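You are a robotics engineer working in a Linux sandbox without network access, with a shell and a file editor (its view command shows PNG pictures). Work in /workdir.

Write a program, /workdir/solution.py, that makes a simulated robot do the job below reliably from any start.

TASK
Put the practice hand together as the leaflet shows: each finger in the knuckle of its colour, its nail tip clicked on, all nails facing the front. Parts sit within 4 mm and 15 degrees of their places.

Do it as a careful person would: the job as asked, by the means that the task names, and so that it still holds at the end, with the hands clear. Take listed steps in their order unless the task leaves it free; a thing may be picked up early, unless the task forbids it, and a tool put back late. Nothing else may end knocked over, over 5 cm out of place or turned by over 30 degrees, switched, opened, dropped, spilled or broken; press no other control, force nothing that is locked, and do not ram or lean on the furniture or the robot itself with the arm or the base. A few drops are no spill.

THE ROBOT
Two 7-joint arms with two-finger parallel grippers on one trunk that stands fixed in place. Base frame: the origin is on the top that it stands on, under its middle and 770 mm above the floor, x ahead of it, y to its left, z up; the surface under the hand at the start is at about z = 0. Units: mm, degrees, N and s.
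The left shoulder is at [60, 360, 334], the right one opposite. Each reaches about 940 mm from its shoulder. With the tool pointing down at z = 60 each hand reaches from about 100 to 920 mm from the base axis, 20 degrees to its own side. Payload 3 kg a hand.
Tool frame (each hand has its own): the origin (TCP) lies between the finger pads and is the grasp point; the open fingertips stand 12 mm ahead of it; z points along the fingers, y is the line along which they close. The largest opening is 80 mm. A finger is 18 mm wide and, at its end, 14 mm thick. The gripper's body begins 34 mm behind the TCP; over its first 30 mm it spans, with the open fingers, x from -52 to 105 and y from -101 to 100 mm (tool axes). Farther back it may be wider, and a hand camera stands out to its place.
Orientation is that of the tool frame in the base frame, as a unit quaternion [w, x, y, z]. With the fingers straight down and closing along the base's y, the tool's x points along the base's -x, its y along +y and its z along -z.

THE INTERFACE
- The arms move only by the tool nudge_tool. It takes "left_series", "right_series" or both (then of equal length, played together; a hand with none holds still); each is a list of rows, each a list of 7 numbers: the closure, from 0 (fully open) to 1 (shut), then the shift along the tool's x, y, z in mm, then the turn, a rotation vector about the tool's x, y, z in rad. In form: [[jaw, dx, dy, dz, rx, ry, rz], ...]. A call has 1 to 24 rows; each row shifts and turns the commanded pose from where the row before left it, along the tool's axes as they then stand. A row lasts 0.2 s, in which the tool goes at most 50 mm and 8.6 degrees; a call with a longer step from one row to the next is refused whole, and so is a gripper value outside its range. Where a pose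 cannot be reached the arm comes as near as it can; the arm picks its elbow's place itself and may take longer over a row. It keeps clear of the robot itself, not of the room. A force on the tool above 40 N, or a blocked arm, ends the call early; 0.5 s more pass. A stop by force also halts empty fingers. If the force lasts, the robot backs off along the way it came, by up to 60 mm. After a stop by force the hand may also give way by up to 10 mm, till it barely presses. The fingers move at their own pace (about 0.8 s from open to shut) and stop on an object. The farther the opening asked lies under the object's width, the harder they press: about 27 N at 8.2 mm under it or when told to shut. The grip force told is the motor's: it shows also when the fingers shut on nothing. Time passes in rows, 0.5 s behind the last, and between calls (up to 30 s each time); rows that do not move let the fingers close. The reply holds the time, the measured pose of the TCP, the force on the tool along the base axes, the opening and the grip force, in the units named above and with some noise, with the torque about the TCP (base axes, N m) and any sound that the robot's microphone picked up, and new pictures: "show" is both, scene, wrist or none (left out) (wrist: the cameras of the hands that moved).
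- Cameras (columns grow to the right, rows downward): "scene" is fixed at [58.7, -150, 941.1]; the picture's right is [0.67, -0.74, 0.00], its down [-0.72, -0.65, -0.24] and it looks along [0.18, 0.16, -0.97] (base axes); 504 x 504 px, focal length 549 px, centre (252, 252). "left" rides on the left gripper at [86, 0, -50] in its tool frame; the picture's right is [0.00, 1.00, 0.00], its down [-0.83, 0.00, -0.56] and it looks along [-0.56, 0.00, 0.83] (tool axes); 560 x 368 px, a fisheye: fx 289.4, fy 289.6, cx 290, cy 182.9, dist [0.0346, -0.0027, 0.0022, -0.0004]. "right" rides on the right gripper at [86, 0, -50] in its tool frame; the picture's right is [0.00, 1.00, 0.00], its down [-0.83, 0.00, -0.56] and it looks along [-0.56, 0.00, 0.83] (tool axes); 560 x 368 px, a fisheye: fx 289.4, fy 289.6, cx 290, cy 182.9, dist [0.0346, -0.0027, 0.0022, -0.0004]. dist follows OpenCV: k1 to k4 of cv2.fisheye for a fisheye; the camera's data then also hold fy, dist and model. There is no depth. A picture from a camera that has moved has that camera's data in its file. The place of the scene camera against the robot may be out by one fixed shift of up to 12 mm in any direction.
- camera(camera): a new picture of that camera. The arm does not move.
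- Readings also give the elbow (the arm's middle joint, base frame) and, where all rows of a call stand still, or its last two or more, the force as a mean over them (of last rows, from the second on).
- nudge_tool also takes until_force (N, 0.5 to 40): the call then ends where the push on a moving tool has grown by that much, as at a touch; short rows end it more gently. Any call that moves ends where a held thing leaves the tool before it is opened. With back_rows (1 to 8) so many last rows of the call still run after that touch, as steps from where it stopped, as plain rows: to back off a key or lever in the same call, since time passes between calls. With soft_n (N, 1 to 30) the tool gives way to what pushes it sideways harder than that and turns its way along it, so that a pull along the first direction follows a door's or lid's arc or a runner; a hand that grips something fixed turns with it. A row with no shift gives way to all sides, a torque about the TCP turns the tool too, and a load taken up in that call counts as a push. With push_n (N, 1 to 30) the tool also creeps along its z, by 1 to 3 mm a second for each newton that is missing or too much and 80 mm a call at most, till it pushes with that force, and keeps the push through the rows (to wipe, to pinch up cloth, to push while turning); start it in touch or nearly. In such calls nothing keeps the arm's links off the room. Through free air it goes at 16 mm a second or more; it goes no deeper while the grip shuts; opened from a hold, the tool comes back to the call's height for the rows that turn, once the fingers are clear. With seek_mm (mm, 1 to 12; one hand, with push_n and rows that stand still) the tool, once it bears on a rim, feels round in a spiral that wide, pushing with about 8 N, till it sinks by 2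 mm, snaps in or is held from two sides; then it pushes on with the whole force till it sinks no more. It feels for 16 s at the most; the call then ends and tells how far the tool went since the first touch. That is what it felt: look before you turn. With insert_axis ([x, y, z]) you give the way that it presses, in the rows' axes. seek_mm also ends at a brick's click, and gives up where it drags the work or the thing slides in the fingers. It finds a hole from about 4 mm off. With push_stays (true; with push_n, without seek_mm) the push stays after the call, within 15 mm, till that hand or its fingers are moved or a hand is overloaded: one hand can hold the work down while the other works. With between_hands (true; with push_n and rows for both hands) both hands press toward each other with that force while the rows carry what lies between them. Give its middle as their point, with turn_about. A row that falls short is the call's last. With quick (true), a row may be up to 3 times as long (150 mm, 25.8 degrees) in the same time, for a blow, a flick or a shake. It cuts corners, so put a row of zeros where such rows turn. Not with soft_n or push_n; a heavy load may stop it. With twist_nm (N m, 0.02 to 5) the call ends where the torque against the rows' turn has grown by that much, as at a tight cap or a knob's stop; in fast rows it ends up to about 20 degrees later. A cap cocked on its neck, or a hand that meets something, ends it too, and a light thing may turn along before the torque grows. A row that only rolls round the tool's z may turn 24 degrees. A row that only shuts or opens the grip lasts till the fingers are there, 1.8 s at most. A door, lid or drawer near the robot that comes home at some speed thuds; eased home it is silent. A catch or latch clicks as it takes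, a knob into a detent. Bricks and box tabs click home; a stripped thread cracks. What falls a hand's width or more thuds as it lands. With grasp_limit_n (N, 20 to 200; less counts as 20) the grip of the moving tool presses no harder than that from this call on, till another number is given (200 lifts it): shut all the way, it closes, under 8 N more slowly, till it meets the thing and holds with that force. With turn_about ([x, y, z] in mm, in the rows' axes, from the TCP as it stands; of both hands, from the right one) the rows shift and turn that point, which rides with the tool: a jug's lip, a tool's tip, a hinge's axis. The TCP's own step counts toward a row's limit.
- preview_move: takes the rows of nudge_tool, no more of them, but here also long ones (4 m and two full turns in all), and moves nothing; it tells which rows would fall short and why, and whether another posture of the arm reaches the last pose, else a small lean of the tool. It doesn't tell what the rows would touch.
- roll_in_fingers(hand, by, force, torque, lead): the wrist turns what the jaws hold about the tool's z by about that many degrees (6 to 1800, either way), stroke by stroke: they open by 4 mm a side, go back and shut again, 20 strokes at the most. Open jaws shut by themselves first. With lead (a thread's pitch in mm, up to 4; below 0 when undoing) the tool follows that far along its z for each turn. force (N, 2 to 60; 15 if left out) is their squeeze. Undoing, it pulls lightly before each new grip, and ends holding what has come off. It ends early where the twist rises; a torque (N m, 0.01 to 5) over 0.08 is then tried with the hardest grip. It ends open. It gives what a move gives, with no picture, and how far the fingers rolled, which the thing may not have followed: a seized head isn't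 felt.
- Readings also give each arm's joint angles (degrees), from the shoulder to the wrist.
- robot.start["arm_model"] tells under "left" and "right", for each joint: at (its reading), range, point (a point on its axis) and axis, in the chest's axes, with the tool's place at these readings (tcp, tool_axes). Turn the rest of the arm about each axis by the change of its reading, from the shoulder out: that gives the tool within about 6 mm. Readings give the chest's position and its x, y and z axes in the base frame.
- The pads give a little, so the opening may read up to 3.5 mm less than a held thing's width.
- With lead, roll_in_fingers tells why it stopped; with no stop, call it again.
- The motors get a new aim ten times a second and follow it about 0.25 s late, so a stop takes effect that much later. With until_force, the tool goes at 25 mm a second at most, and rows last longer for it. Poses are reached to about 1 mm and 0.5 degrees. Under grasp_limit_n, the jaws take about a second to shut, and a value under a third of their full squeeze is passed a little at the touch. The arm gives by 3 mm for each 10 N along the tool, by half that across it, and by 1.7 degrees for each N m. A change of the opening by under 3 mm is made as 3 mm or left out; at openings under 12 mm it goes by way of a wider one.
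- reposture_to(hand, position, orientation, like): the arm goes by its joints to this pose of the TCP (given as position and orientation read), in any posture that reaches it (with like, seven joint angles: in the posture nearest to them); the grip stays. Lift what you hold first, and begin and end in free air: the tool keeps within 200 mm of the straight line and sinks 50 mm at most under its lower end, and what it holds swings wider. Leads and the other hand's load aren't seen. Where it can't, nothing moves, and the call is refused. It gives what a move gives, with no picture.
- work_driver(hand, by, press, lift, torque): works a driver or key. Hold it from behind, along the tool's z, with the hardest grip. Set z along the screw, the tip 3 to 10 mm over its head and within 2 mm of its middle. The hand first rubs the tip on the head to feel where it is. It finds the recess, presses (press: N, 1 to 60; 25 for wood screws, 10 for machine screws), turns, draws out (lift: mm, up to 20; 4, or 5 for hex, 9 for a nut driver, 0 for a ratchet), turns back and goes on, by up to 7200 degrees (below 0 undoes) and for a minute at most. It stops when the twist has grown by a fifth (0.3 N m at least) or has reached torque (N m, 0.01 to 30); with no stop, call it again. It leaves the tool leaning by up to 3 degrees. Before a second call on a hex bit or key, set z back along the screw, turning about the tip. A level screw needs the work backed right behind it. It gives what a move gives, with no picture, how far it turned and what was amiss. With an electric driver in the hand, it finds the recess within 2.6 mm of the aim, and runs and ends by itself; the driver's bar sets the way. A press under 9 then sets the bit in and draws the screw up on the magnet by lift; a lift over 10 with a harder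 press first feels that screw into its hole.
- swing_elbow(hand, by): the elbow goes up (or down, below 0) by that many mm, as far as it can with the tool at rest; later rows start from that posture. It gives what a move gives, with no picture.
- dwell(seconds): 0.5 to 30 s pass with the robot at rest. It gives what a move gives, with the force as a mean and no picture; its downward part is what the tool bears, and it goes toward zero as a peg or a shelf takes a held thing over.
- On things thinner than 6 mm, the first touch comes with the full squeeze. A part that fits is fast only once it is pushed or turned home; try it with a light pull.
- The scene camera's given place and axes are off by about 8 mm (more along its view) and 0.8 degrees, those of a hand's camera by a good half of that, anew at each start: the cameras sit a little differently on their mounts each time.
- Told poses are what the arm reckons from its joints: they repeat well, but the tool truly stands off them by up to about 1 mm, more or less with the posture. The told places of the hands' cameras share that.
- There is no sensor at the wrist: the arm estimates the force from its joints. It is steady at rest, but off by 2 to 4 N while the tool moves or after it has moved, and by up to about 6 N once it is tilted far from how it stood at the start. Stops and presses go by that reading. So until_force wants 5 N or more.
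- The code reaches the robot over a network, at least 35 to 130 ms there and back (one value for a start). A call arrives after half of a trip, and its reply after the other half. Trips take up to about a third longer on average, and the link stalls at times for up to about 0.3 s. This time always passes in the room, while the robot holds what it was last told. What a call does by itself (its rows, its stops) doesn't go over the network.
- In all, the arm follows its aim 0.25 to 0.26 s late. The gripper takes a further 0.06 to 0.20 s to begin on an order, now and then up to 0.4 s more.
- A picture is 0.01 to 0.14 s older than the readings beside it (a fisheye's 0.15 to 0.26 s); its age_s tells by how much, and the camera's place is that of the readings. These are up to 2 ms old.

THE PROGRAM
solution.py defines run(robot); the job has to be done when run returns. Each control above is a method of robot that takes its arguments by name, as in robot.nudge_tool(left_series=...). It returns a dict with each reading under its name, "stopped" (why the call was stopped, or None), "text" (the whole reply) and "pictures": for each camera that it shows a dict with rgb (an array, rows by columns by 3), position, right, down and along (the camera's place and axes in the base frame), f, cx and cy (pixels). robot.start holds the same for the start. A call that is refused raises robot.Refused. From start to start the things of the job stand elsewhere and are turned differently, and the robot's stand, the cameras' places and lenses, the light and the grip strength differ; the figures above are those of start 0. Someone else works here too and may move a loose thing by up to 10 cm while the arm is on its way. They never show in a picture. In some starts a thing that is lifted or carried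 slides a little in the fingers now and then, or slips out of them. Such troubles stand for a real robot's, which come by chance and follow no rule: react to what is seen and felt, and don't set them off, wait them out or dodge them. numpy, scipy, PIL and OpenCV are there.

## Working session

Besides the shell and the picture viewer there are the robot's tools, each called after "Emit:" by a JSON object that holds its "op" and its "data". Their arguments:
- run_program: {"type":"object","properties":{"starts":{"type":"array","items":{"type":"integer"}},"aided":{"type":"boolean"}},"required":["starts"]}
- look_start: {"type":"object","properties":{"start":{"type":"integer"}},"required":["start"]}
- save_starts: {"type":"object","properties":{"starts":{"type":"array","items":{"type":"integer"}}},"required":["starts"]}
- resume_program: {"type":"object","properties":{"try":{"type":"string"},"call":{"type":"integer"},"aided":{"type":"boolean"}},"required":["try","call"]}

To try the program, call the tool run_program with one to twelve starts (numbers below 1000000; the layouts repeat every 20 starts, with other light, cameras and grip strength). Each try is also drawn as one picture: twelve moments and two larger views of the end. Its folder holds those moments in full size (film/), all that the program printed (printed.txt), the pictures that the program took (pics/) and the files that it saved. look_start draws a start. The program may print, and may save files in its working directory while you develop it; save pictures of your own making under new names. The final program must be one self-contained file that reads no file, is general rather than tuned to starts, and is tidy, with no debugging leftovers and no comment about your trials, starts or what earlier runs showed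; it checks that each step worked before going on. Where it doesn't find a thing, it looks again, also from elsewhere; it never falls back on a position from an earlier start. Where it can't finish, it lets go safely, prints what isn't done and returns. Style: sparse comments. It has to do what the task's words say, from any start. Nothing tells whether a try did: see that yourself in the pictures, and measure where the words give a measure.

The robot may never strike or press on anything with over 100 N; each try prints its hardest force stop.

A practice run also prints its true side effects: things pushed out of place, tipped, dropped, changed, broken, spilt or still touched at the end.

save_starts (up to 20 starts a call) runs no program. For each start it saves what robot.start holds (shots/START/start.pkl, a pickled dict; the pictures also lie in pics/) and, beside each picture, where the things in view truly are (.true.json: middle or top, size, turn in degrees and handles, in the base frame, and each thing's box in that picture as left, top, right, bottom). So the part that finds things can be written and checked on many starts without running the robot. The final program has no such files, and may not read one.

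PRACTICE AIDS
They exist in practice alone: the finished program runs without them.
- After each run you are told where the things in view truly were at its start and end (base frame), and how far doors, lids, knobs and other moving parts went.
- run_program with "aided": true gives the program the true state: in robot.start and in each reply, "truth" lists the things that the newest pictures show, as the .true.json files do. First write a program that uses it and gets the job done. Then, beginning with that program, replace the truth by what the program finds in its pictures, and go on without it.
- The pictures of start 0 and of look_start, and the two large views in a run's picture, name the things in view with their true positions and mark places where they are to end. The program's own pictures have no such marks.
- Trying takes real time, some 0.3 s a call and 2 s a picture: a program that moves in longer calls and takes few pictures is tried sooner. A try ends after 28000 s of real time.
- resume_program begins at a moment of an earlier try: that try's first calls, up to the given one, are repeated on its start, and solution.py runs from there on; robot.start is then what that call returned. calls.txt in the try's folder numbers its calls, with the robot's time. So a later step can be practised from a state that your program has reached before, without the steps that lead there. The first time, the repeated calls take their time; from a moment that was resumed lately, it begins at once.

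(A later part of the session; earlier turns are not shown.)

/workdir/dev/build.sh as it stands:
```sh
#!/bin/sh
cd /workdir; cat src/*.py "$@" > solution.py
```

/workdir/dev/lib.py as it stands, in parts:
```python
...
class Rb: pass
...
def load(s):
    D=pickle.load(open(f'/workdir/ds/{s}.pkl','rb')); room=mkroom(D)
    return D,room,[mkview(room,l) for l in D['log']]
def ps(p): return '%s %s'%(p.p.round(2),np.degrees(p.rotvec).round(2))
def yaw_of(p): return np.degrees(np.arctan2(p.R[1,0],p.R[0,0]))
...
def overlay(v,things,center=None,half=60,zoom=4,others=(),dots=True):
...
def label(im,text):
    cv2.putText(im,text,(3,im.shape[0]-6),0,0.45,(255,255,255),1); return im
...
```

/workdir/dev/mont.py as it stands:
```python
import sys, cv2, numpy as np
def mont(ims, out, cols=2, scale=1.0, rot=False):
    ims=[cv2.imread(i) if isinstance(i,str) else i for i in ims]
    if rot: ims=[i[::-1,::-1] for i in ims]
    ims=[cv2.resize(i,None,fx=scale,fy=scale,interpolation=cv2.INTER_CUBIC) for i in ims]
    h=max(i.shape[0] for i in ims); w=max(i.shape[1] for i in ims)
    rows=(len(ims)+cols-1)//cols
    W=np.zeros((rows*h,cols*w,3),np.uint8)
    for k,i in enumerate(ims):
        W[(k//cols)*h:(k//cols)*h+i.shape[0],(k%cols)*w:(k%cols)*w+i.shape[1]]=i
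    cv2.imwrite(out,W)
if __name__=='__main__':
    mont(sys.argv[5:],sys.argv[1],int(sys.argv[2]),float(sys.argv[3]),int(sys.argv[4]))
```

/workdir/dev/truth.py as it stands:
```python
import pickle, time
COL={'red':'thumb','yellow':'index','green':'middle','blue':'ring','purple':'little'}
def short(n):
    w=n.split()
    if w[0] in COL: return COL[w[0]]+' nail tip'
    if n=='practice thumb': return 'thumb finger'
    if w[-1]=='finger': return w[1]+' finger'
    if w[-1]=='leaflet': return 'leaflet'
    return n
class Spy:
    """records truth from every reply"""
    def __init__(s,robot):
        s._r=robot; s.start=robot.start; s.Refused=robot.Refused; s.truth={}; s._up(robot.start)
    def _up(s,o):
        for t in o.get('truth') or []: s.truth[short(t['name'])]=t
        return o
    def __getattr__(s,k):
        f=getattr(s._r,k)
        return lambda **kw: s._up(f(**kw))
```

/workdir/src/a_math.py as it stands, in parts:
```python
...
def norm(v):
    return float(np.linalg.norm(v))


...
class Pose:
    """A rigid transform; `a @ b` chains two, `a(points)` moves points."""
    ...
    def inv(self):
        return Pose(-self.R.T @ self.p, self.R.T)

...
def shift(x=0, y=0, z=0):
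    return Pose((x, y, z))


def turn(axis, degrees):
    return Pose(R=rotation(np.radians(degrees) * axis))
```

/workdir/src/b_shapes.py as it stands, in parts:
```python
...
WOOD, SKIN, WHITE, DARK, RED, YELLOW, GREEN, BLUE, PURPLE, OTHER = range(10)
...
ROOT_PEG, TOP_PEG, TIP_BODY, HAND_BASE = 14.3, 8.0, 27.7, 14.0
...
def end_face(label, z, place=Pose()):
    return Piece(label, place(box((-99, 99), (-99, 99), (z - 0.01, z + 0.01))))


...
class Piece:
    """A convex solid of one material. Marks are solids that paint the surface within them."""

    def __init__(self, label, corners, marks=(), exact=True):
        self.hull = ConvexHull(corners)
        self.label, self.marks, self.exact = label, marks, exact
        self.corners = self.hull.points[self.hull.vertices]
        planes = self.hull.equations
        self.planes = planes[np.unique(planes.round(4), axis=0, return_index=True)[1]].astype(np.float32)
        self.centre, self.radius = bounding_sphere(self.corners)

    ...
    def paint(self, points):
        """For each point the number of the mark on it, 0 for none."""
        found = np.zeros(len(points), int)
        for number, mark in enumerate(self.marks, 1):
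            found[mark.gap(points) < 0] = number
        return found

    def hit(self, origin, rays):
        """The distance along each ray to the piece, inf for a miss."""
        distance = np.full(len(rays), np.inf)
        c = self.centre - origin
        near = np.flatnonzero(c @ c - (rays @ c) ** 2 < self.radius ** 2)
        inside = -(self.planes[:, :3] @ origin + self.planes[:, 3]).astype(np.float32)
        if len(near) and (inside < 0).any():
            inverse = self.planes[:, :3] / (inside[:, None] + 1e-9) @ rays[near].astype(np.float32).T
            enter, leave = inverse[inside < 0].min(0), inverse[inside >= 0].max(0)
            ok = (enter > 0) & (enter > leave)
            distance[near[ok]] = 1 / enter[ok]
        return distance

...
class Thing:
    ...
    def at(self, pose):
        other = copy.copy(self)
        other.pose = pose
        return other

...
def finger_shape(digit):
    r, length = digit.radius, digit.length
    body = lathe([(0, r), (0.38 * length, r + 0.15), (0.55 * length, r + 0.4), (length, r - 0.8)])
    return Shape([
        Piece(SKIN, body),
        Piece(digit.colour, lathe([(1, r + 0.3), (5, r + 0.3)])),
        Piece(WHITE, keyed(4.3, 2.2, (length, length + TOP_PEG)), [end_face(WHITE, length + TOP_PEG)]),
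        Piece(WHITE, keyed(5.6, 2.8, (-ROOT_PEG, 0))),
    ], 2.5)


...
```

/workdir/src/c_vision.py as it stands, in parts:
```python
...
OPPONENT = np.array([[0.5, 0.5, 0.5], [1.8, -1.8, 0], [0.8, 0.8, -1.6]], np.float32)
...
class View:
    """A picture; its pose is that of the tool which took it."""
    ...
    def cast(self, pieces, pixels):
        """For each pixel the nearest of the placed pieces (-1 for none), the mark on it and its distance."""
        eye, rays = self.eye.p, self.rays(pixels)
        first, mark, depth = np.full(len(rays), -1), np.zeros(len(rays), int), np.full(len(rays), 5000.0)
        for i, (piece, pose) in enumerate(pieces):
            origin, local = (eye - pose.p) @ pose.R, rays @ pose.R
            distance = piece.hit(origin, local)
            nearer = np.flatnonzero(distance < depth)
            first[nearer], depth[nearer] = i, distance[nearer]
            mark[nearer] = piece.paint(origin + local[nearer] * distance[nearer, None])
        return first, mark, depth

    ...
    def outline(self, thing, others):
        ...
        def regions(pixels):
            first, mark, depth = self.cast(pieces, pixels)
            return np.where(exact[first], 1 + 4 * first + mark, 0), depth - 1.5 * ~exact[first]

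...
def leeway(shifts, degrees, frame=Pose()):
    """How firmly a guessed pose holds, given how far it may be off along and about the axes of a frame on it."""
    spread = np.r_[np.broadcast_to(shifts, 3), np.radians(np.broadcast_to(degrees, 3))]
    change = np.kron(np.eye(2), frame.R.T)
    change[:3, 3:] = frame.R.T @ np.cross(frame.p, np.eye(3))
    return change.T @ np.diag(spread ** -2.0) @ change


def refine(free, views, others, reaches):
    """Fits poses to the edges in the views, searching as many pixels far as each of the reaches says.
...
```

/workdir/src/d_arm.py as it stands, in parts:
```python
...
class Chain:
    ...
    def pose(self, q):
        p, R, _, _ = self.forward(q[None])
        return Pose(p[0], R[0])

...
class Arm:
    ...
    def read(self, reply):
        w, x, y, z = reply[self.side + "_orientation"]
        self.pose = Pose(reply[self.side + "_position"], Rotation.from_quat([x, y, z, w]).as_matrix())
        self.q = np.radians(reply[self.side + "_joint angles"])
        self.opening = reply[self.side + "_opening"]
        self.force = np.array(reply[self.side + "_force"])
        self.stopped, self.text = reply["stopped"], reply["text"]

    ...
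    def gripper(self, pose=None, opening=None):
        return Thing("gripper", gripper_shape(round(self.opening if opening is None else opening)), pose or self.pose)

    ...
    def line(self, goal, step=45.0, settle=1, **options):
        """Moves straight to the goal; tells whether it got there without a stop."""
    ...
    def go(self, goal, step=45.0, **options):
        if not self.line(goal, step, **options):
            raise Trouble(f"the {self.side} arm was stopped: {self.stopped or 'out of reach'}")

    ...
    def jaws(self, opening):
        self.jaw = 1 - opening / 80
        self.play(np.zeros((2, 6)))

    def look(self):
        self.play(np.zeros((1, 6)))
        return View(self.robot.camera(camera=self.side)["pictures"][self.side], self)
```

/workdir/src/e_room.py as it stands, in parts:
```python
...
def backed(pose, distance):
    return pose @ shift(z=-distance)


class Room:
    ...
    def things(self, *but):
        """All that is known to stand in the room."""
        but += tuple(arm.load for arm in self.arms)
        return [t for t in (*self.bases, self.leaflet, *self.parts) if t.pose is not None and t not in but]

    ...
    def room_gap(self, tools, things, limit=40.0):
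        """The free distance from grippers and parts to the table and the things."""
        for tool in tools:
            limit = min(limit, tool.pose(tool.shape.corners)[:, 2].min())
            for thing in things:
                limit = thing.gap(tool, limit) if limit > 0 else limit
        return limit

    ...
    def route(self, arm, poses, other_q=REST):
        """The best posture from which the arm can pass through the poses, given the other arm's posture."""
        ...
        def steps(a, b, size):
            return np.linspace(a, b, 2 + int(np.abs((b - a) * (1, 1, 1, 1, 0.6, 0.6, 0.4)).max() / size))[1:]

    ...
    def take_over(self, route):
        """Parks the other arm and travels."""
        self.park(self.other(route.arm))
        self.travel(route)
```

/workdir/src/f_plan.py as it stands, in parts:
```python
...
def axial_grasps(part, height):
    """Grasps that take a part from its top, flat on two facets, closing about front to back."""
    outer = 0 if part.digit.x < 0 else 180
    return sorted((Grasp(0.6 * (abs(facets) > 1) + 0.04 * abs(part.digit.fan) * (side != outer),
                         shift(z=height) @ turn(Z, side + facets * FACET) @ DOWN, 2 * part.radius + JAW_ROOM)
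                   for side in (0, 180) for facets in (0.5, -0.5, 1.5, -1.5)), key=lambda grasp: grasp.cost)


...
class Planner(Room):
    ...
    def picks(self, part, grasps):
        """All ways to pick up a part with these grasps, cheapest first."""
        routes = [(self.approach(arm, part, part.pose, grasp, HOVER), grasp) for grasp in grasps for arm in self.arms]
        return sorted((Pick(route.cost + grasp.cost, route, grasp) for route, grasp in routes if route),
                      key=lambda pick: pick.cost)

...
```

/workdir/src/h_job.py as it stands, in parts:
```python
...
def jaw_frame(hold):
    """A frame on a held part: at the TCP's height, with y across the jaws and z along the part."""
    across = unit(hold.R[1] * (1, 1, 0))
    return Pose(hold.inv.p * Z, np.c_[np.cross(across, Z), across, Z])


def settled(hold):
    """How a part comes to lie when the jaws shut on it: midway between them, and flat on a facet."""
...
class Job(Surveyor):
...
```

```bash
cd /workdir && grep -n "fetch thumb" runs/013_start0/log.txt;  cut -c1-150 runs/013_start0/log.txt | sed -n '/fetch thumb/,$p' | head -50; grep "mouth\|down\|seated" runs/013_start0/log.txt | head -16| cut -c1-150
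```

```text
105:c215 t305 r224 fetch thumb finger right 0.80 True
c215 t305 r224 fetch thumb finger right 0.80 True
c220 t312 r228 shares thumb finger 0.81 0.30
c223 t321 r234 turn thumb finger 0.20 8.51
c223 t321 r234 fit#49 thumb finger 0.82 [ 0.05  0.27  0.5   0.14 -0.39  8.03]
c226 t326 r236 at [-0.14 -0.42  0.94  0.19  0.27  0.06] [ 1.2 -1.2 -1.5]
c227 t327 r236 grip -0.60 [-0.14 -0.42  1.04] [ 1.3 -1.2 -1.3]
c231 t331 r240 load#50 thumb finger 0.63 [ 0.04  0.04 -0.02  0.12 -0.52  0.38]
c234 t334 r244 load#51 thumb finger 0.60 [-0.01  0.01 -0.   -0.1  -1.8   0.11]
c234 t334 r244 hand#52 practice hand 0.79 [-1.43  0.64  0.17 -0.09 -0.03 -0.14]
c237 t336 r246 load#53 thumb finger 0.60 [-0.16  0.16 -0.18 -0.25 -0.48  0.16]
c237 t336 r246 hand#54 practice hand 0.82 [ 0.1   0.35 -0.18 -0.01 -0.02 -0.02]
c240 t338 r248 load#55 thumb finger 0.61 [-0.1   0.    0.05 -0.18 -0.57  0.02]
c240 t338 r248 hand#56 practice hand 0.81 [ 0.03  0.01  0.07  0.01 -0.04  0.02]
c243 t340 r251 load#57 thumb finger 0.61 [-0.12 -0.01  0.08 -0.16 -0.22  0.02]
c243 t340 r251 hand#58 practice hand 0.78 [ 0.64 -0.33 -1.03  0.   -0.    0.02]
c244 t342 r252 mouth [ 0.39  0.35 16.21  0.07 -0.08 -0.28] [1.3 1.  0.5]
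c245 t344 r253 down [ 0.02  0.7  13.96  0.07 -0.08 -0.28] [1.6 1.4 0. ] False stopped in row 6 (right hand): the force on the tool changed by as much 
c248 t345 r256 load#59 thumb finger 0.58 [-0.1   0.01  0.1  -0.13 -0.31 -0.03]
c248 t345 r256 hand#60 practice hand 0.73 [ 0.15 -0.18 -0.08  0.   -0.    0.02]
c249 t347 r257 mouth [-0.26 -0.45 16.02  0.19  0.1   0.13] [0.8 0.2 0. ]
c250 t348 r258 down [ 0.16  0.28 14.13 -0.06  0.23 -0.33] [0.8 0.4 0.3] False stopped in row 6 (right hand): the force on the tool changed by as much 
c253 t350 r260 load#61 thumb finger 0.62 [-0.1  -0.    0.07 -0.03 -0.18 -0.05]
c253 t350 r260 hand#62 practice hand 0.77 [ 0.11 -0.11 -0.38 -0.   -0.01  0.  ]
c254 t352 r261 mouth [ 0.21 -0.87 16.24  0.24 -0.18 -0.07] [1.6 1.2 0.3]
c255 t353 r263 down [ 0.07  0.56 14.5   0.14 -0.23 -0.06] [1.1 0.3 0.7] False stopped in row 5 (right hand): the force on the tool changed by as much 
c258 t355 r265 load#63 thumb finger 0.59 [-0.08 -0.    0.02 -0.06 -0.46 -0.02]
c258 t355 r265 hand#64 practice hand 0.72 [ 0.13 -0.   -0.12 -0.01 -0.   -0.01]
c259 t356 r266 mouth [-0.28 -0.42 16.86 -0.29 -0.01  0.07] [2.2 0.2 0.2]
c260 t358 r267 down [-0.59 -0.06 14.6  -0.38  0.1  -0.05] [2.  0.3 1.2] False stopped in row 5 (right hand): the force on the tool changed by as much 
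c263 t360 r269 load#65 thumb finger 0.62 [-0.09  0.04  0.07 -0.01 -0.21  0.02]
c263 t360 r269 hand#66 practice hand 0.75 [-0.01  0.15  0.    0.01 -0.01  0.03]
c264 t361 r270 mouth [-0.57  0.23 15.6   0.04 -0.01  0.06] [ 2.9 -1.3  0.3]
c265 t362 r272 down [-0.2   1.01 14.57  0.04 -0.01  0.06] [ 2.3 -0.5  1.3] False stopped in row 5 (right hand): the force on the tool changed by as mu
c268 t364 r274 load#67 thumb finger 0.62 [-0.07  0.    0.05 -0.   -0.09 -0.07]
c268 t364 r274 hand#68 practice hand 0.75 [ 0.16 -0.12  0.05 -0.    0.    0.01]
c269 t366 r274 mouth [-0.25 -0.11 15.6   0.05  0.08 -0.01] [2.5 0.9 0.4]
c270 t367 r276 down [-0.49 -0.13 14.66  0.05  0.08 -0.01] [2.2 0.6 1. ] False stopped in row 5 (right hand): the force on the tool changed by as much 
c273 t369 r278 load#69 thumb finger 0.62 [-0.05 -0.05  0.04  0.03 -0.1  -0.04]
c273 t369 r278 hand#70 practice hand 0.79 [-0.25  0.09 -0.02  0.03 -0.01  0.06]
c274 t370 r279 mouth [-0.25 -0.43 16.12  0.06  0.19 -0.12] [ 1.8  0.8 -0.4]
c275 t372 r280 down [ 0.14  0.68 15.07  0.01  0.04 -0.14] [0.  1.1 0.4] False stopped in row 5 (right hand): the force on the tool changed by as much 
c278 t374 r283 load#71 thumb finger 0.64 [-0.04  0.01  0.01  0.   -0.14 -0.  ]
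c278 t374 r283 hand#72 practice hand 0.71 [-0.09 -0.24  0.14  0.02 -0.01  0.04]
c279 t375 r284 mouth [-0.11 -0.62 16.18  0.24  0.06  0.28] [ 1.3  1.2 -0.9]
c280 t377 r285 down [-0.9  -0.1  14.6   0.1  -0.14  0.27] [1.7 0.5 0.5] False stopped in row 5 (right hand): the force on the tool changed by as much 
c281 t378 r286 end
c91 t150 r107 mouth [ 0.05 -0.5  15.25  0.25 -0.06  0.05] [-0.5  0.7 -1. ]
c92 t154 r109 down [ 0.01  0.29  0.76 -0.17  0.16 -0.02] [ 2.  -0.2 -0.7] False stopped in row 17 (right hand): the force on the tool changed by as mu
c97 t158 r112 seated#11 middle finger 0.72 [-0.03  0.29  0.76 -0.04  0.18  0.21]
c126 t193 r138 mouth [-0.5   0.03 15.51  0.07  0.15 -0.02] [ 0.6 -0.8 -1. ]
c127 t194 r139 down [-0.42  0.84 13.81  0.07  0.15 -0.02] [ 0.2  0.  -0.3] False stopped in row 6 (right hand): the force on the tool changed by as mu
c131 t197 r142 mouth [ 0.2  -0.13 15.06 -0.28 -0.2   0.01] [ 0.7 -1.9 -2.8]
c132 t199 r143 down [-0.21 -0.04 13.09 -0.28 -0.2   0.01] [ 0.6 -1.3 -1.4] False stopped in row 4 (right hand): the force on the tool changed by as mu
c136 t202 r146 mouth [ 0.11 -0.2  16.23  0.07  0.17  0.26] [ 1.6 -0.4 -0.6]
c137 t206 r149 down [ 0.83  0.2   1.16  0.29 -0.09  0.24] [ 0.7  0.7 -1.6] False stopped in row 16 (right hand): the force on the tool changed by as m
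c142 t210 r153 seated#26 ring finger 0.69 [ 0.36 -0.12  1.13  0.5  -0.14  0.23]
c171 t247 r181 mouth [-0.11 -0.05 15.57 -0.08  0.05 -0.17] [ 1.6 -0.9 -0.8]
c172 t251 r184 down [-0.09 -0.55  1.42 -0.2  -0.34 -0.18] [ 1.2 -0.6 -0.5] False stopped in row 16 (right hand): the force on the tool changed by as m
c177 t256 r187 seated#37 index finger 0.75 [ 0.12  0.01 -0.06 -0.1  -0.17  1.1 ]
c208 t296 r216 mouth [-0.06 -0.25 16.11  0.04  0.08  0.02] [ 1.9 -0.1 -2.9]
c209 t299 r219 down [-0.54 -0.34  0.86  0.13 -0.01  0.17] [ 1.4 -0.8 -1.5] False stopped in row 14 (right hand): the force on the tool changed by as m
c214 t303 r223 seated#48 little finger 0.70 [ 0.92 -0.16  1.34  0.58  0.74  1.04]
```

```bash
cd /workdir/runs/013_start0 && python ../../dev/mont.py /workdir/v/a.png 3 1 0 s049_fit.jpg s050_load.jpg s057_load.jpg s058_hand.jpg s071_load.jpg s072_hand.jpg
```

```text
(no output)
```

View /workdir/v/a.png

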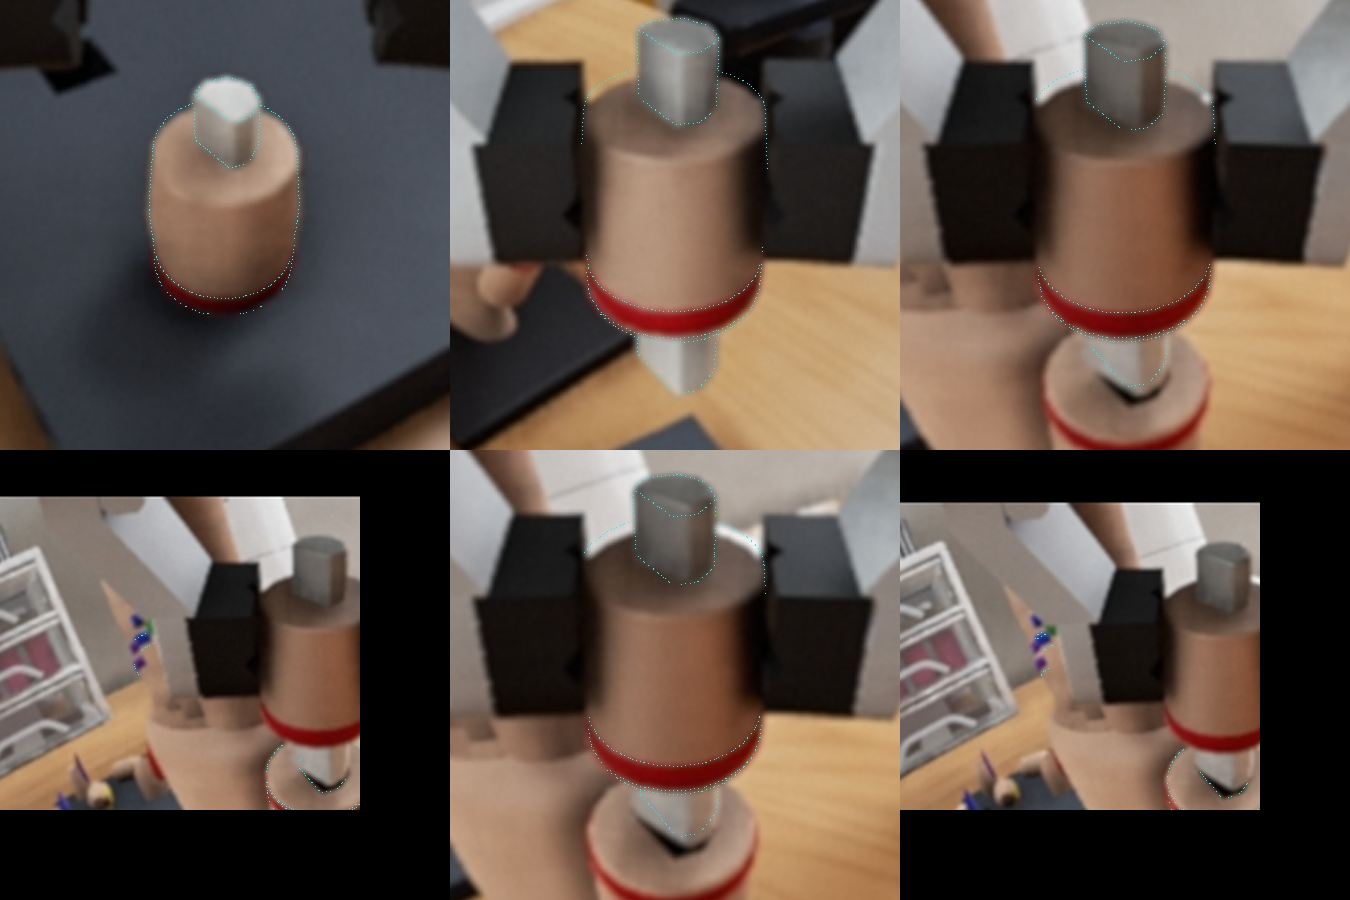

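```bash
cd /workdir && cat > dev/replay.py <<'EOF'
from lib import *
class Run:
    def __init__(s,name):
        s.dir=glob.glob(f'/workdir/runs/{name}*')[0]; s.D=pickle.load(open(s.dir+'/data.pkl','rb'))
        r=Rb(); r.start=s.D['start']; s.job=Job(r); s.shots=s.D['shots']
    def all(s): j=s.job; return [*j.bases,j.leaflet,*j.parts]
    def by(s,n): return [t for t in s.all() if t.name==n][0]
    def world(s,W):
        j=s.job
        for t in s.all():
            t.pose=Pose(*W['things'][t.name]) if t.name in W['things'] else None
            if t in j.parts: t.seated=t.name in W['seated']
        for a,w in zip(j.arms,W['arms']):
            a.camera.pose=Pose(*w['cam']); a.q=w['q']; a.pose=a.aim=Pose(*w['pose']); a.opening=w['opening']
            a.load=w['load'] and s.by(w['load']); a.hold=w['hold'] and Pose(*w['hold'])
    def view(s,d):
        v=View.__new__(View); arm=s.job.arms[d['side']=='right']; v.camera=arm.camera; v.rgb=d['rgb']; v.cells=d['cells']; v.arm=arm
        v.pose=v.told=Pose(*d['pose']); v.contrast=v.rgb.astype(np.float32)@OPPONENT.T
        v.carried=[arm.gripper(Pose(p,R),d['opening'] if i==0 else 18) if n=='gripper' else s.by(n).at(Pose(p,R)) for i,(n,p,R,_) in enumerate(d['carried'])]
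        return v
    def shot(s,k):
        S=s.shots[k]; s.world(S['world']); return S['name'] and s.by(S['name']),[s.view(d) for d in S['views']]
EOF
cat > dev/t30.py <<'EOF'
from replay import *
R=Run('013'); ims=[]
for k in (50,71):
    part,(v,)=R.shot(k); P=part.pose
    h=v.pose.inv@P; print(ps(h), 'yaw',yaw_of(P), 'tool',ps(v.pose))
    for a in (-22.5,0,22.5):
        part.pose=P@turn(Z,a); ims.append(overlay(v,[part],part.centre,62,3.6))
mont(ims,'/workdir/v/a.png',3,1)
print(ps(R.job.hand.pose@part.seat),yaw_of(R.job.hand.pose@part.seat))
EOF
cd dev && python t30.py
```

```text
[-0.28  0.08 19.96] [ 52.75 171.81  -0.07] yaw -99.60304200572108 tool [354.1 271.6 260.2] [-165.35  -70.63    0.56]
[-0.92 -0.05 19.63] [ 51.69 167.78   3.32] yaw -91.19005543303126 tool [256.2 103.6 121.7] [134.45  70.72 -15.36]
[257.24  83.23  89.69] [-26.06 -25.36 -88.38] -91.05648011427493
```

View /workdir/v/a.png

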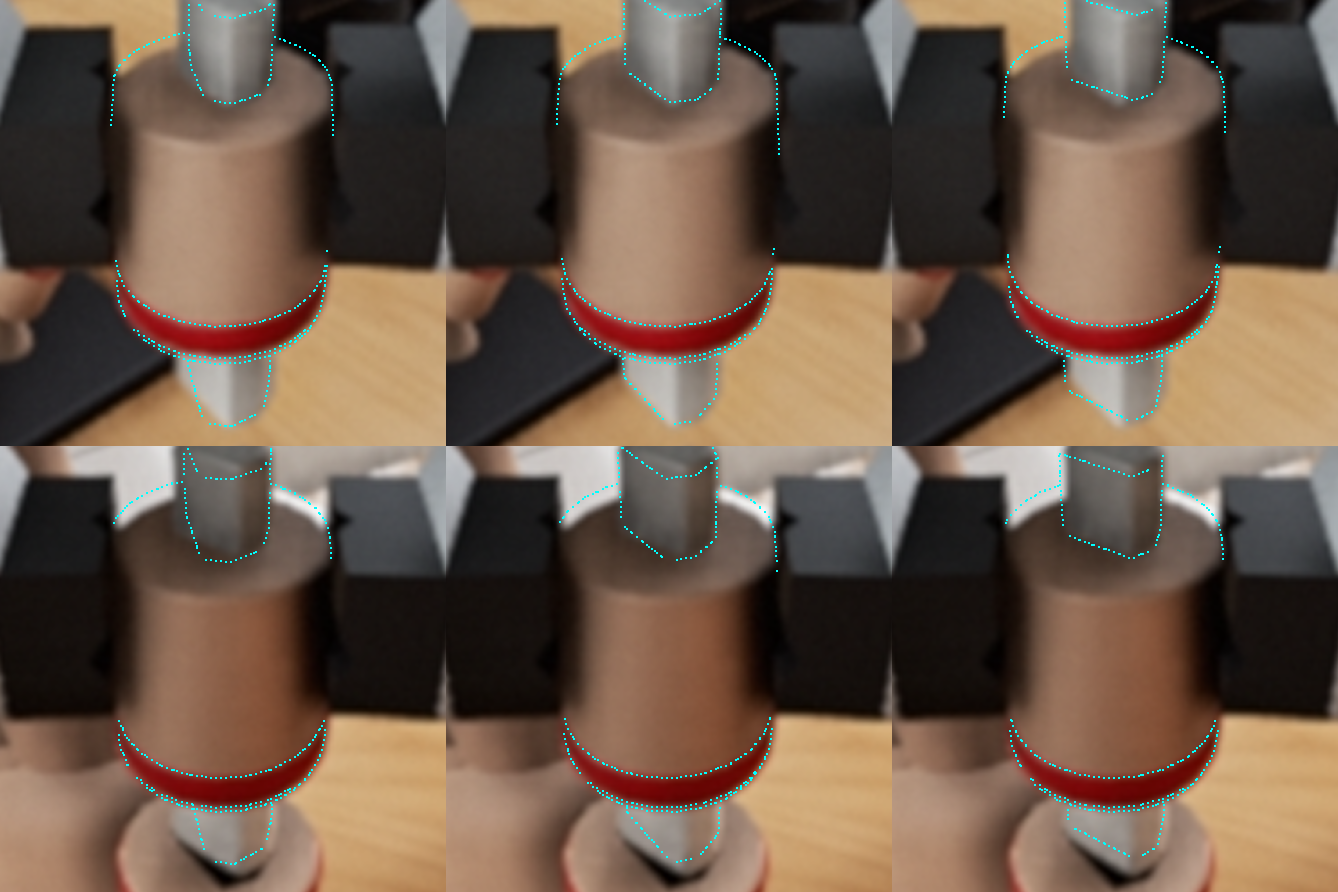

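```bash
cd /workdir && cat > dev/t30.py <<'EOF'
from replay import *
R=Run('013'); ims=[]
for k in (50,51,53,55,57,59,61,63,65,67,69,71):
    part,(v,)=R.shot(k)
    ims.append(label(overlay(v,[],v.pose((0,0,14)),60,3)[:,60:-60].copy(),str(k)))
mont(ims,'/workdir/v/a.png',6,1)
EOF
cd dev && python t30.py
```

```text
(no output)
```

View /workdir/v/a.png

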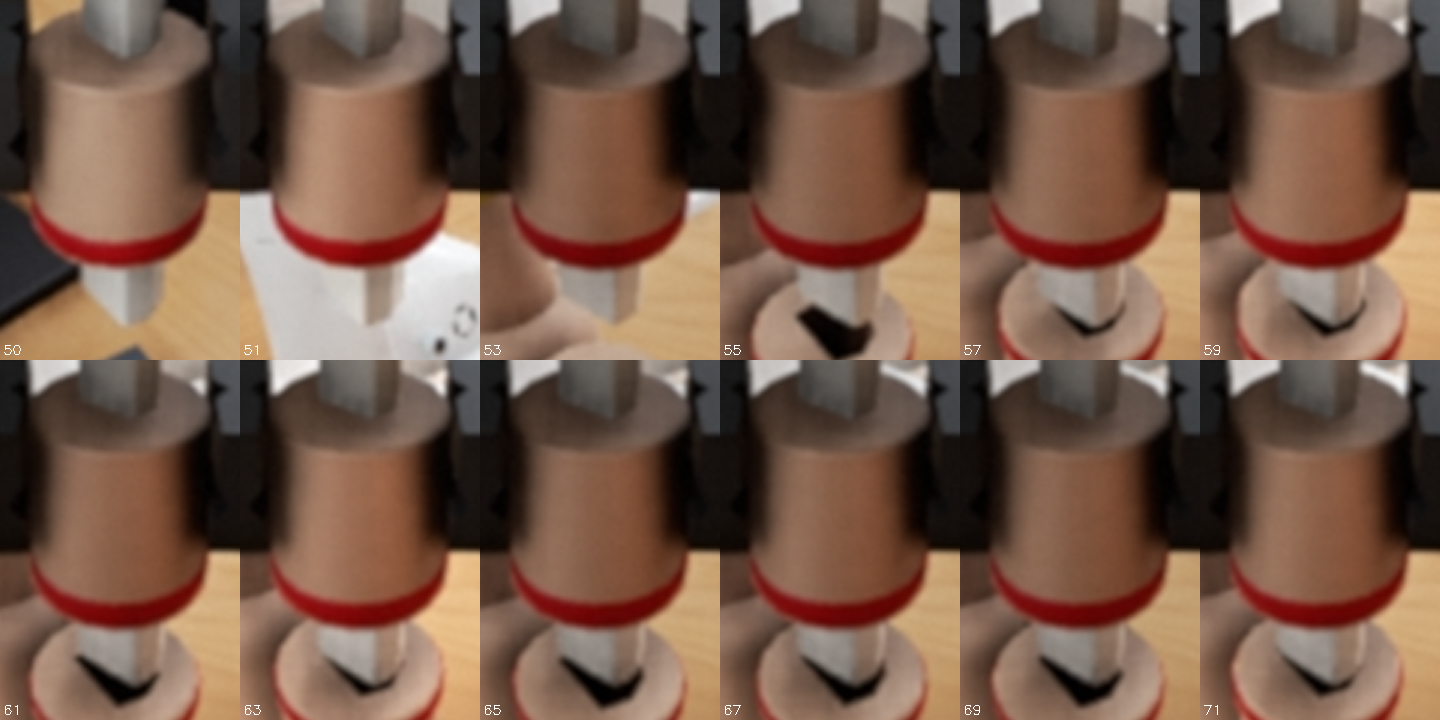

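```bash
cd /workdir && cat > dev/t31.py <<'EOF'
from replay import *
R=Run(sys.argv[1]); last=None
def phi(h): f=jaw_frame(h); return np.degrees(np.arctan2(f.R[1,0],f.R[0,0]))
for k,S in enumerate(R.shots):
    if S['tag']!='load': continue
    part,(v,)=R.shot(k)
    if part.name!=last: h0=settled(v.pose.inv@part.pose); last=part.name; print('\n',part.name,round(phi(h0),1),end=': ')
    best=[]
    for a in (-12,0,12):
        part.pose=v.pose@h0@turn(Z,a)
        m=refine({part:leeway((.5,.4,1),(.5,1,15),jaw_frame(h0))},[v],R.job.things(part),(4,3,2,2,1.5))
        best.append((m,phi(v.pose.inv@part.pose)))
    print('%.1f'%max(best)[1],end=' ')
EOF
cd dev && python t31.py 013
```

```text
 middle finger -168.8: -173.7 177.6 -175.2 -175.3 -177.2 
 ring finger 168.8: 168.1 167.5 169.2 170.4 170.7 175.3 171.2 
 index finger -11.2: -10.9 -11.1 -13.9 -15.3 -14.4 
 little finger 168.8: 166.2 166.0 166.6 165.3 164.8 
 thumb finger -33.8: -36.7 -33.1 -44.8 -54.8 -53.5 -44.1 -52.7 -40.1 -49.9 -47.6 -50.1 -47.0 
```

```bash
cd /workdir && cat > dev/e13.py <<'EOF'
def run(robot):
    robot=Spy(robot); job=Job(robot); L,R=job.arms; T=robot.truth; out=open('log.txt','w')
    for a in job.arms: a.go(Pose(a.aim.p+[-40,0,max(0,380-a.aim.p[2])],a.aim.R))
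    for t in job.bases: t.pose=shift(*T[t.name]['centre'][:2])@turn(Z,T[t.name]['yaw'])
    job.leaflet.pose=shift(*T['leaflet']['centre'][:2])@turn(Z,T['leaflet']['yaw'])@shift(y=-96.5)
    for p in job.parts:
        if not (p.is_tip and p.digit.name in('index','middle')): p.pose=shift(*T[p.name]['centre'][:2],12 if p.is_tip else 20)@turn(Z,T[p.name]['yaw'])
    def tyaw(arm): return np.degrees(np.arctan2(-arm.pose.R[1,0],-arm.pose.R[0,0]))
    def rel(arm,part): arm.look(); return round((tyaw(arm)-T[part.name]['yaw']+90)%180-90,1)
    for part,spot in ((job.fingers[4],(420,190)),(job.fingers[2],(420,120)),(job.tips[1],(420,-150))):
        pick=job.picks(part,axial_grasps(part,part.deep_hold))[0]; arm=pick.route.arm
        job.take_over(pick.route); arm.jaws(34); high,hover,tool=pick.route.poses
        arm.go(hover); arm.go(tool,5); arm.jaws(0); arm.go(backed(tool,100),10)
        z=part.deep_hold+(0 if part.is_tip else ROOT_PEG)
        low=Pose((*spot,z),tool.R); arm.go(backed(low,110)); arm.go(backed(low,5))
        for phi in (0,6,11,17,23,28,34,40,45,56):
            arm.line(backed(low,-3),1.2,until_force=5); arm.jaws(34); low=arm.aim
            low=Pose((*T[part.name]['centre'][:2],low.p[2]),(low@turn(Z,rel(arm,part)-phi)).R)
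            arm.go(low); r=[rel(arm,part)]; arm.jaws(0); o=[arm.opening]; arm.go(backed(low,6)); r.append(rel(arm,part))
            for k in range(2):
                arm.go(backed(low,50)); arm.go(backed(low,6)); robot.dwell(seconds=4); r.append(rel(arm,part)); o.append(arm.opening)
            print(part.name,phi,*r,o,T[part.name]['centre'],file=out,flush=True)
        arm.line(backed(low,-3),1.2,until_force=5); arm.jaws(34); arm.go(backed(low,200))
        part.pose=shift(*spot,z-part.deep_hold)
EOF
cat > /tmp/nodbg.py <<'EOF'
def dbg(*a): pass
EOF
sh dev/build.sh /tmp/nodbg.py dev/truth.py dev/e13.py
```

```text
(no output)
```

Emit:
{"op": "run_program", "data": {"starts": [0], "aided": true}}

```text
start 0: the program crashed; ended at 26 s after 13 calls; force stops 1, the hardest at 40 N; side effects: wj thumb is still touched; wj ring is still touched; picture: runs/014_start0/film.png
truly, at the start (base frame, mm): practice hand middle [256.0, 20.0, 66.0], turned -91.0 degrees; practice thumb middle [354.0, 272.0, 29.0], turned -91.0 degrees; practice index finger middle [329.0, 164.0, 40.0], turned -123.0 degrees; practice middle finger middle [284.0, 260.0, 45.0], turned -95.0 degrees; practice ring finger middle [341.0, 218.0, 42.0], turned -78.0 degrees; practice little finger middle [272.0, 205.0, 34.0], turned -113.0 degrees; red nail tip middle [249.0, -212.0, 31.0], turned -118.0 degrees; yellow nail tip middle [287.0, -240.0, 20.0], turned 167.0 degrees; green nail tip middle [245.0, -278.0, 21.0], turned -127.0 degrees; blue nail tip middle [318.0, -201.0, 31.0], turned -111.0 degrees; purple nail tip middle [293.0, -308.0, 31.0], turned -89.0 degrees; practice hand leaflet middle [597.0, -126.0, 133.0], turned -103.0 degrees; nail tip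 board middle [277.0, -248.0, 9.0], turned -103.0 degrees; finger block middle [312.0, 225.0, 10.0], turned -103.0 degrees
truly, at the end (base frame, mm): practice hand middle [256.0, 20.0, 66.0], turned -91.0 degrees; practice thumb middle [419.0, 190.0, 34.0], turned -91.0 degrees; practice index finger middle [329.0, 164.0, 40.0], turned -123.0 degrees; practice middle finger middle [284.0, 260.0, 45.0], turned -95.0 degrees; practice ring finger middle [341.0, 218.0, 42.0], turned -78.0 degrees; practice little finger middle [272.0, 205.0, 34.0], turned -113.0 degrees; blue nail tip middle [318.0, -201.0, 31.0], turned -111.0 degrees; finger block middle [312.0, 225.0, 10.0], turned -103.0 degrees; practice hand leaflet middle [597.0, -126.0, 133.0], turned -103.0 degrees
Traceback (most recent call last):
  File "solution.py", line 1662, in run
    low=Pose((*spot,z),tool.R); arm.go(backed(low,110)); arm.go(backed(low,5))
                                                         ~~~~~~^^^^^^^^^^^^^^^
  File "solution.py", line 885, in go
    raise Trouble(f"the {self.side} arm was stopped: {self.stopped or 'out of reach'}")
<run_path>.Trouble: the right arm was stopped: stopped in row 4 (right hand): the force on the tool passed its limit at 40 N (the readings are from after the stop); the commanded pose is now the measured one
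```

```bash
cd /workdir && cat runs/014*/log.txt
```

```text
(no output)
```

```bash
cd /workdir && python - <<'EOF'
s=open('dev/e13.py').read()
s=s.replace("for part,spot in ((job.fingers[4],(420,190)),(job.fingers[2],(420,120)),(job.tips[1],(420,-150))):","for part in (job.fingers[4],job.fingers[2],job.tips[1]):")
s=s.replace("        low=Pose((*spot,z),tool.R);","""        G=sorted([(x,y) for x in range(300,520,20) for y in range(-420,421,20)],key=lambda g:norm(np.array(g)-tool.p[:2]))
        spot=next(g for g in G if all(job.room_gap([arm.gripper(Pose((*g,z+h),(tool@turn(Z,a)).R),34)],job.things(part),10)>=9.9 for h in (0,50,110) for a in (-60,-30,0,30,60)) and job.route(arm,[Pose((*g,z),tool.R)]))
        low=Pose((*spot,z),tool.R);""")
open('dev/e13.py','w').write(s)
EOF
sh dev/build.sh /tmp/nodbg.py dev/truth.py dev/e13.py
```

```text
(no output)
```

Emit:
{"op": "run_program", "data": {"starts": [0], "aided": true}}

```text
start 0: the program crashed; ended at 550 s after 457 calls; force stops 0; side effects: wj ring tip is still touched; picture: runs/015_start0/film.png
truly, at the start (base frame, mm): practice hand middle [256.0, 20.0, 66.0], turned -91.0 degrees; practice thumb middle [354.0, 272.0, 29.0], turned -91.0 degrees; practice index finger middle [329.0, 164.0, 40.0], turned -123.0 degrees; practice middle finger middle [284.0, 260.0, 45.0], turned -95.0 degrees; practice ring finger middle [341.0, 218.0, 42.0], turned -78.0 degrees; practice little finger middle [272.0, 205.0, 34.0], turned -113.0 degrees; red nail tip middle [249.0, -212.0, 31.0], turned -118.0 degrees; yellow nail tip middle [287.0, -240.0, 20.0], turned 167.0 degrees; green nail tip middle [245.0, -278.0, 21.0], turned -127.0 degrees; blue nail tip middle [318.0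, -201.0, 31.0], turned -111.0 degrees; purple nail tip middle [293.0, -308.0, 31.0], turned -89.0 degrees; practice hand leaflet middle [597.0, -126.0, 133.0], turned -103.0 degrees; nail tip board middle [277.0, -248.0, 9.0], turned -103.0 degrees; finger block middle [312.0, 225.0, 10.0], turned -103.0 degrees
truly, at the end (base frame, mm): practice hand middle [256.0, 20.0, 66.0], turned -91.0 degrees; practice thumb middle [441.0, 303.0, 10.0], turned 163.0 degrees; practice index finger middle [401.0, 67.0, 10.0], turned -163.0 degrees; practice ring finger middle [341.0, 218.0, 42.0], turned -78.0 degrees; red nail tip middle [249.0, -212.0, 31.0], turned -118.0 degrees; yellow nail tip middle [287.0, -240.0, 20.0], turned 167.0 degrees; green nail tip middle [245.0, -278.0, 21.0], turned -127.0 degrees; blue nail tip middle [316.0, -200.0, 130.0], turned -111.0 degrees; purple nail tip middle [293.0, -308.0, 31.0], turned -89.0 degrees; nail tip board middle [277.0, -248.0, 9.0], turned -103.0 degrees; practice hand leaflet middle [597.0, -126.0, 133.0], turned -103.0 degrees; finger block middle [312.0, 225.0, 10.0], turned -103.0 degrees
Traceback (most recent call last):
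  File "solution.py", line 1663, in run
    spot=next(g for g in G if all(job.room_gap([arm.gripper(Pose((*g,z+h),(tool@turn(Z,a)).R),34)],job.things(part),10)>=9.9 for h in (0,50,110) for a in (-60,-30,0,30,60)) and job.route(arm,[Pose((*g,z),tool.R)]))
StopIteration
```

```bash
cd /workdir && cat runs/015*/log.txt
```

```text
thumb finger 0 -0.2 -0.2 -0.2 -0.2 [19.8, 19.8, 19.8] [400.0, 340.0, 30.0]
thumb finger 6 5.7 5.7 23.7 23.7 [19.8, 19.8, 19.8] [401.0, 341.0, 30.0]
thumb finger 11 11.2 11.2 11.2 14.2 [19.6, 19.6, 19.6] [401.0, 342.0, 30.0]
thumb finger 17 17.0 17.0 17.0 16.0 [19.6, 19.6, 19.6] [403.0, 343.0, 30.0]
thumb finger 23 22.9 22.9 22.9 22.9 [19.9, 19.9, 19.9] [404.0, 344.0, 30.0]
thumb finger 28 27.7 26.7 26.7 26.8 [19.9, 19.9, 19.9] [406.0, 344.0, 30.0]
thumb finger 34 34.1 34.1 35.1 35.1 [19.9, 19.9, 19.9] [407.0, 345.0, 30.0]
thumb finger 40 36.1 52.1 52.1 52.1 [0.0, 0.0, 0.0] [436.0, 324.0, 10.0]
thumb finger 45 50.1 -87.9 -88.9 -88.9 [10.1, 10.1, 10.1] [441.0, 305.0, 16.0]
thumb finger 56 62.9 -89.1 89.9 89.9 [19.4, 19.4, 19.4] [440.0, 303.0, 17.0]
index finger 0 -0.0 -0.0 -0.0 -0.0 [17.3, 17.3, 17.3] [384.0, 98.0, 40.0]
index finger 6 6.2 6.2 6.2 6.2 [17.1, 17.1, 17.1] [384.0, 99.0, 40.0]
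index finger 11 10.8 9.9 12.7 12.8 [16.9, 16.7, 16.7] [383.0, 99.0, 39.0]
index finger 17 16.9 16.9 16.9 16.9 [16.7, 16.7, 16.7] [384.0, 99.0, 41.0]
index finger 23 22.9 22.9 22.9 22.9 [16.7, 16.7, 16.7] [385.0, 100.0, 41.0]
index finger 28 27.8 27.8 27.8 27.8 [17.1, 17.1, 17.1] [386.0, 100.0, 41.0]
index finger 34 34.2 34.2 34.2 34.2 [17.1, 16.9, 16.9] [386.0, 100.0, 41.0]
index finger 40 40.1 77.1 77.1 77.1 [0.0, 0.0, 0.0] [401.0, 67.0, 10.0]
index finger 45 45.0 45.0 45.0 45.0 [0.0, 0.0, 0.0] [401.0, 67.0, 10.0]
index finger 56 55.9 55.9 55.9 55.9 [0.0, 0.0, 0.0] [401.0, 67.0, 10.0]
```

```bash
cd /workdir/runs/015_start0 && ls pics/*.png | wc -l && ls pics/*.png | sed -n '28,36p;68,76p' | xargs -n9 echo && python ../../dev/mont.py /workdir/v/a.png 4 0.6 1 $(ls pics/*.png | sed -n '30,33p;70,73p')
```

```text
103
pics/141_right.png pics/145_right.png pics/148_right.png pics/153_right.png pics/159_right.png pics/164_right.png pics/169_right.png pics/172_right.png pics/176_right.png
pics/336_right.png pics/340_right.png pics/344_right.png pics/348_right.png pics/353_right.png pics/358_right.png pics/363_right.png pics/366_right.png pics/370_right.png
```

View /workdir/v/a.png

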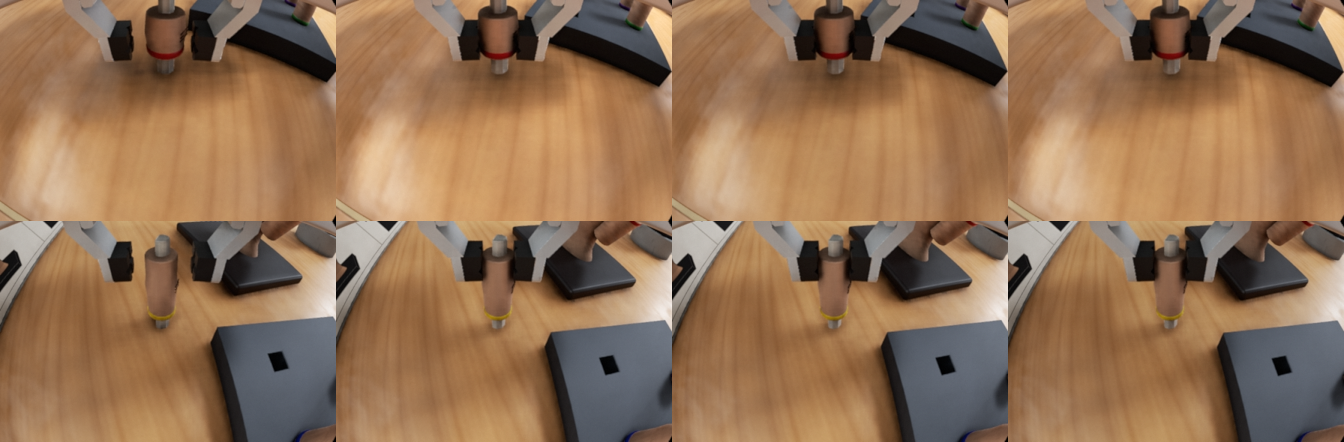

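```bash
cd /workdir/runs/015_start0 && python ../../dev/mont.py /workdir/v/a.png 4 0.6 1 $(ls pics/*.png | sed -n '36,39p;86,89p'); ls pics/*.png | sed -n '36,39p;86,89p' | xargs echo
```

```text
pics/176_right.png pics/182_right.png pics/188_right.png pics/192_right.png pics/414_right.png pics/419_right.png pics/425_right.png pics/429_right.png
```

View /workdir/v/a.png

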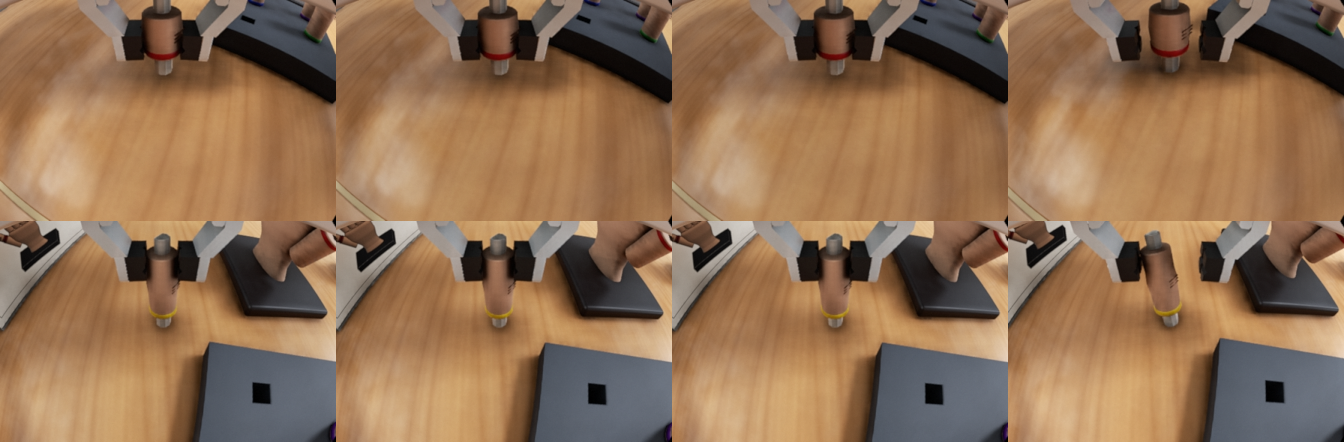

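```bash
cd /workdir
python - <<'EOF'
def sub(f,a,b):
    s=open(f).read(); assert s.count(a)>=1,(f,a); open(f,'w').write(s.replace(a,b))
sub('src/b_shapes.py','''    def __init__(self, label, corners, marks=(), exact=True):
        self.hull = ConvexHull(corners)
        self.label, self.marks, self.exact = label, marks, exact
''','''    def __init__(self, label, corners, marks=(), exact=True, faceted=False):
        self.hull = ConvexHull(corners)
        self.label, self.marks, self.exact, self.faceted = label, marks, exact, faceted
''')
sub('src/b_shapes.py','''    def hit(self, origin, rays):''','''    def patch(self, points):
        """For each point the number of the facet or mark that it lies on."""
        return (points @ self.planes[:, :3].T + self.planes[:, 3]).argmax(1) if self.faceted else self.paint(points)

    def hit(self, origin, rays):''')
sub('src/b_shapes.py','''        Piece(SKIN, body),
''','''        Piece(SKIN, body, [end_face(SKIN, length)]),
''')
sub('src/b_shapes.py','''(length, length + TOP_PEG)), [end_face(WHITE, length + TOP_PEG)]),''','''(length, length + TOP_PEG)), faceted=True),''')
sub('src/b_shapes.py','''(-ROOT_PEG, 0))),''','''(-ROOT_PEG, 0)), faceted=True),''')
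sub('src/c_vision.py','''mark[nearer] = piece.paint(''','''mark[nearer] = piece.patch(''')
sub('src/c_vision.py','''1 + 4 * first + mark''','''1 + 16 * first + mark''')
EOF
cat > dev/t30.py <<'EOF'
from replay import *
R=Run('013'); ims=[]
for k in (2,13,27,38):
    while R.shots[k]['tag']!='load': k+=1
    part,(v,)=R.shot(k); h0=v.pose.inv@part.pose
    m=refine({part:leeway((.5,.4,1),(.5,1,15),jaw_frame(h0))},[v],R.job.things(part),(4,3,2,2,1.5)); print(part.name,m,ps(v.pose.inv@part.pose))
    a=overlay(v,[part],part.pose((0,0,part.length+1)),36,5); b=overlay(v,[part],part.pose((0,0,-3)),36,5)
    ims.append(np.vstack([a,b]))
mont(ims,'/workdir/v/a.png',4,1)
EOF
cd dev && python t30.py
```

```text
middle finger 0.6750572082379863 [ 0.43 -0.54 51.04] [-178.81  -12.15   -0.51]
ring finger 0.5878048780487805 [-0.5   0.06 44.84] [-178.85   19.56   -0.63]
index finger 0.610989010989011 [-2.43 -0.13 41.18] [ 19.12 175.77   0.94]
little finger 0.6257796257796258 [ 0.42  0.17 28.65] [179.58 -11.29  -0.75]
```

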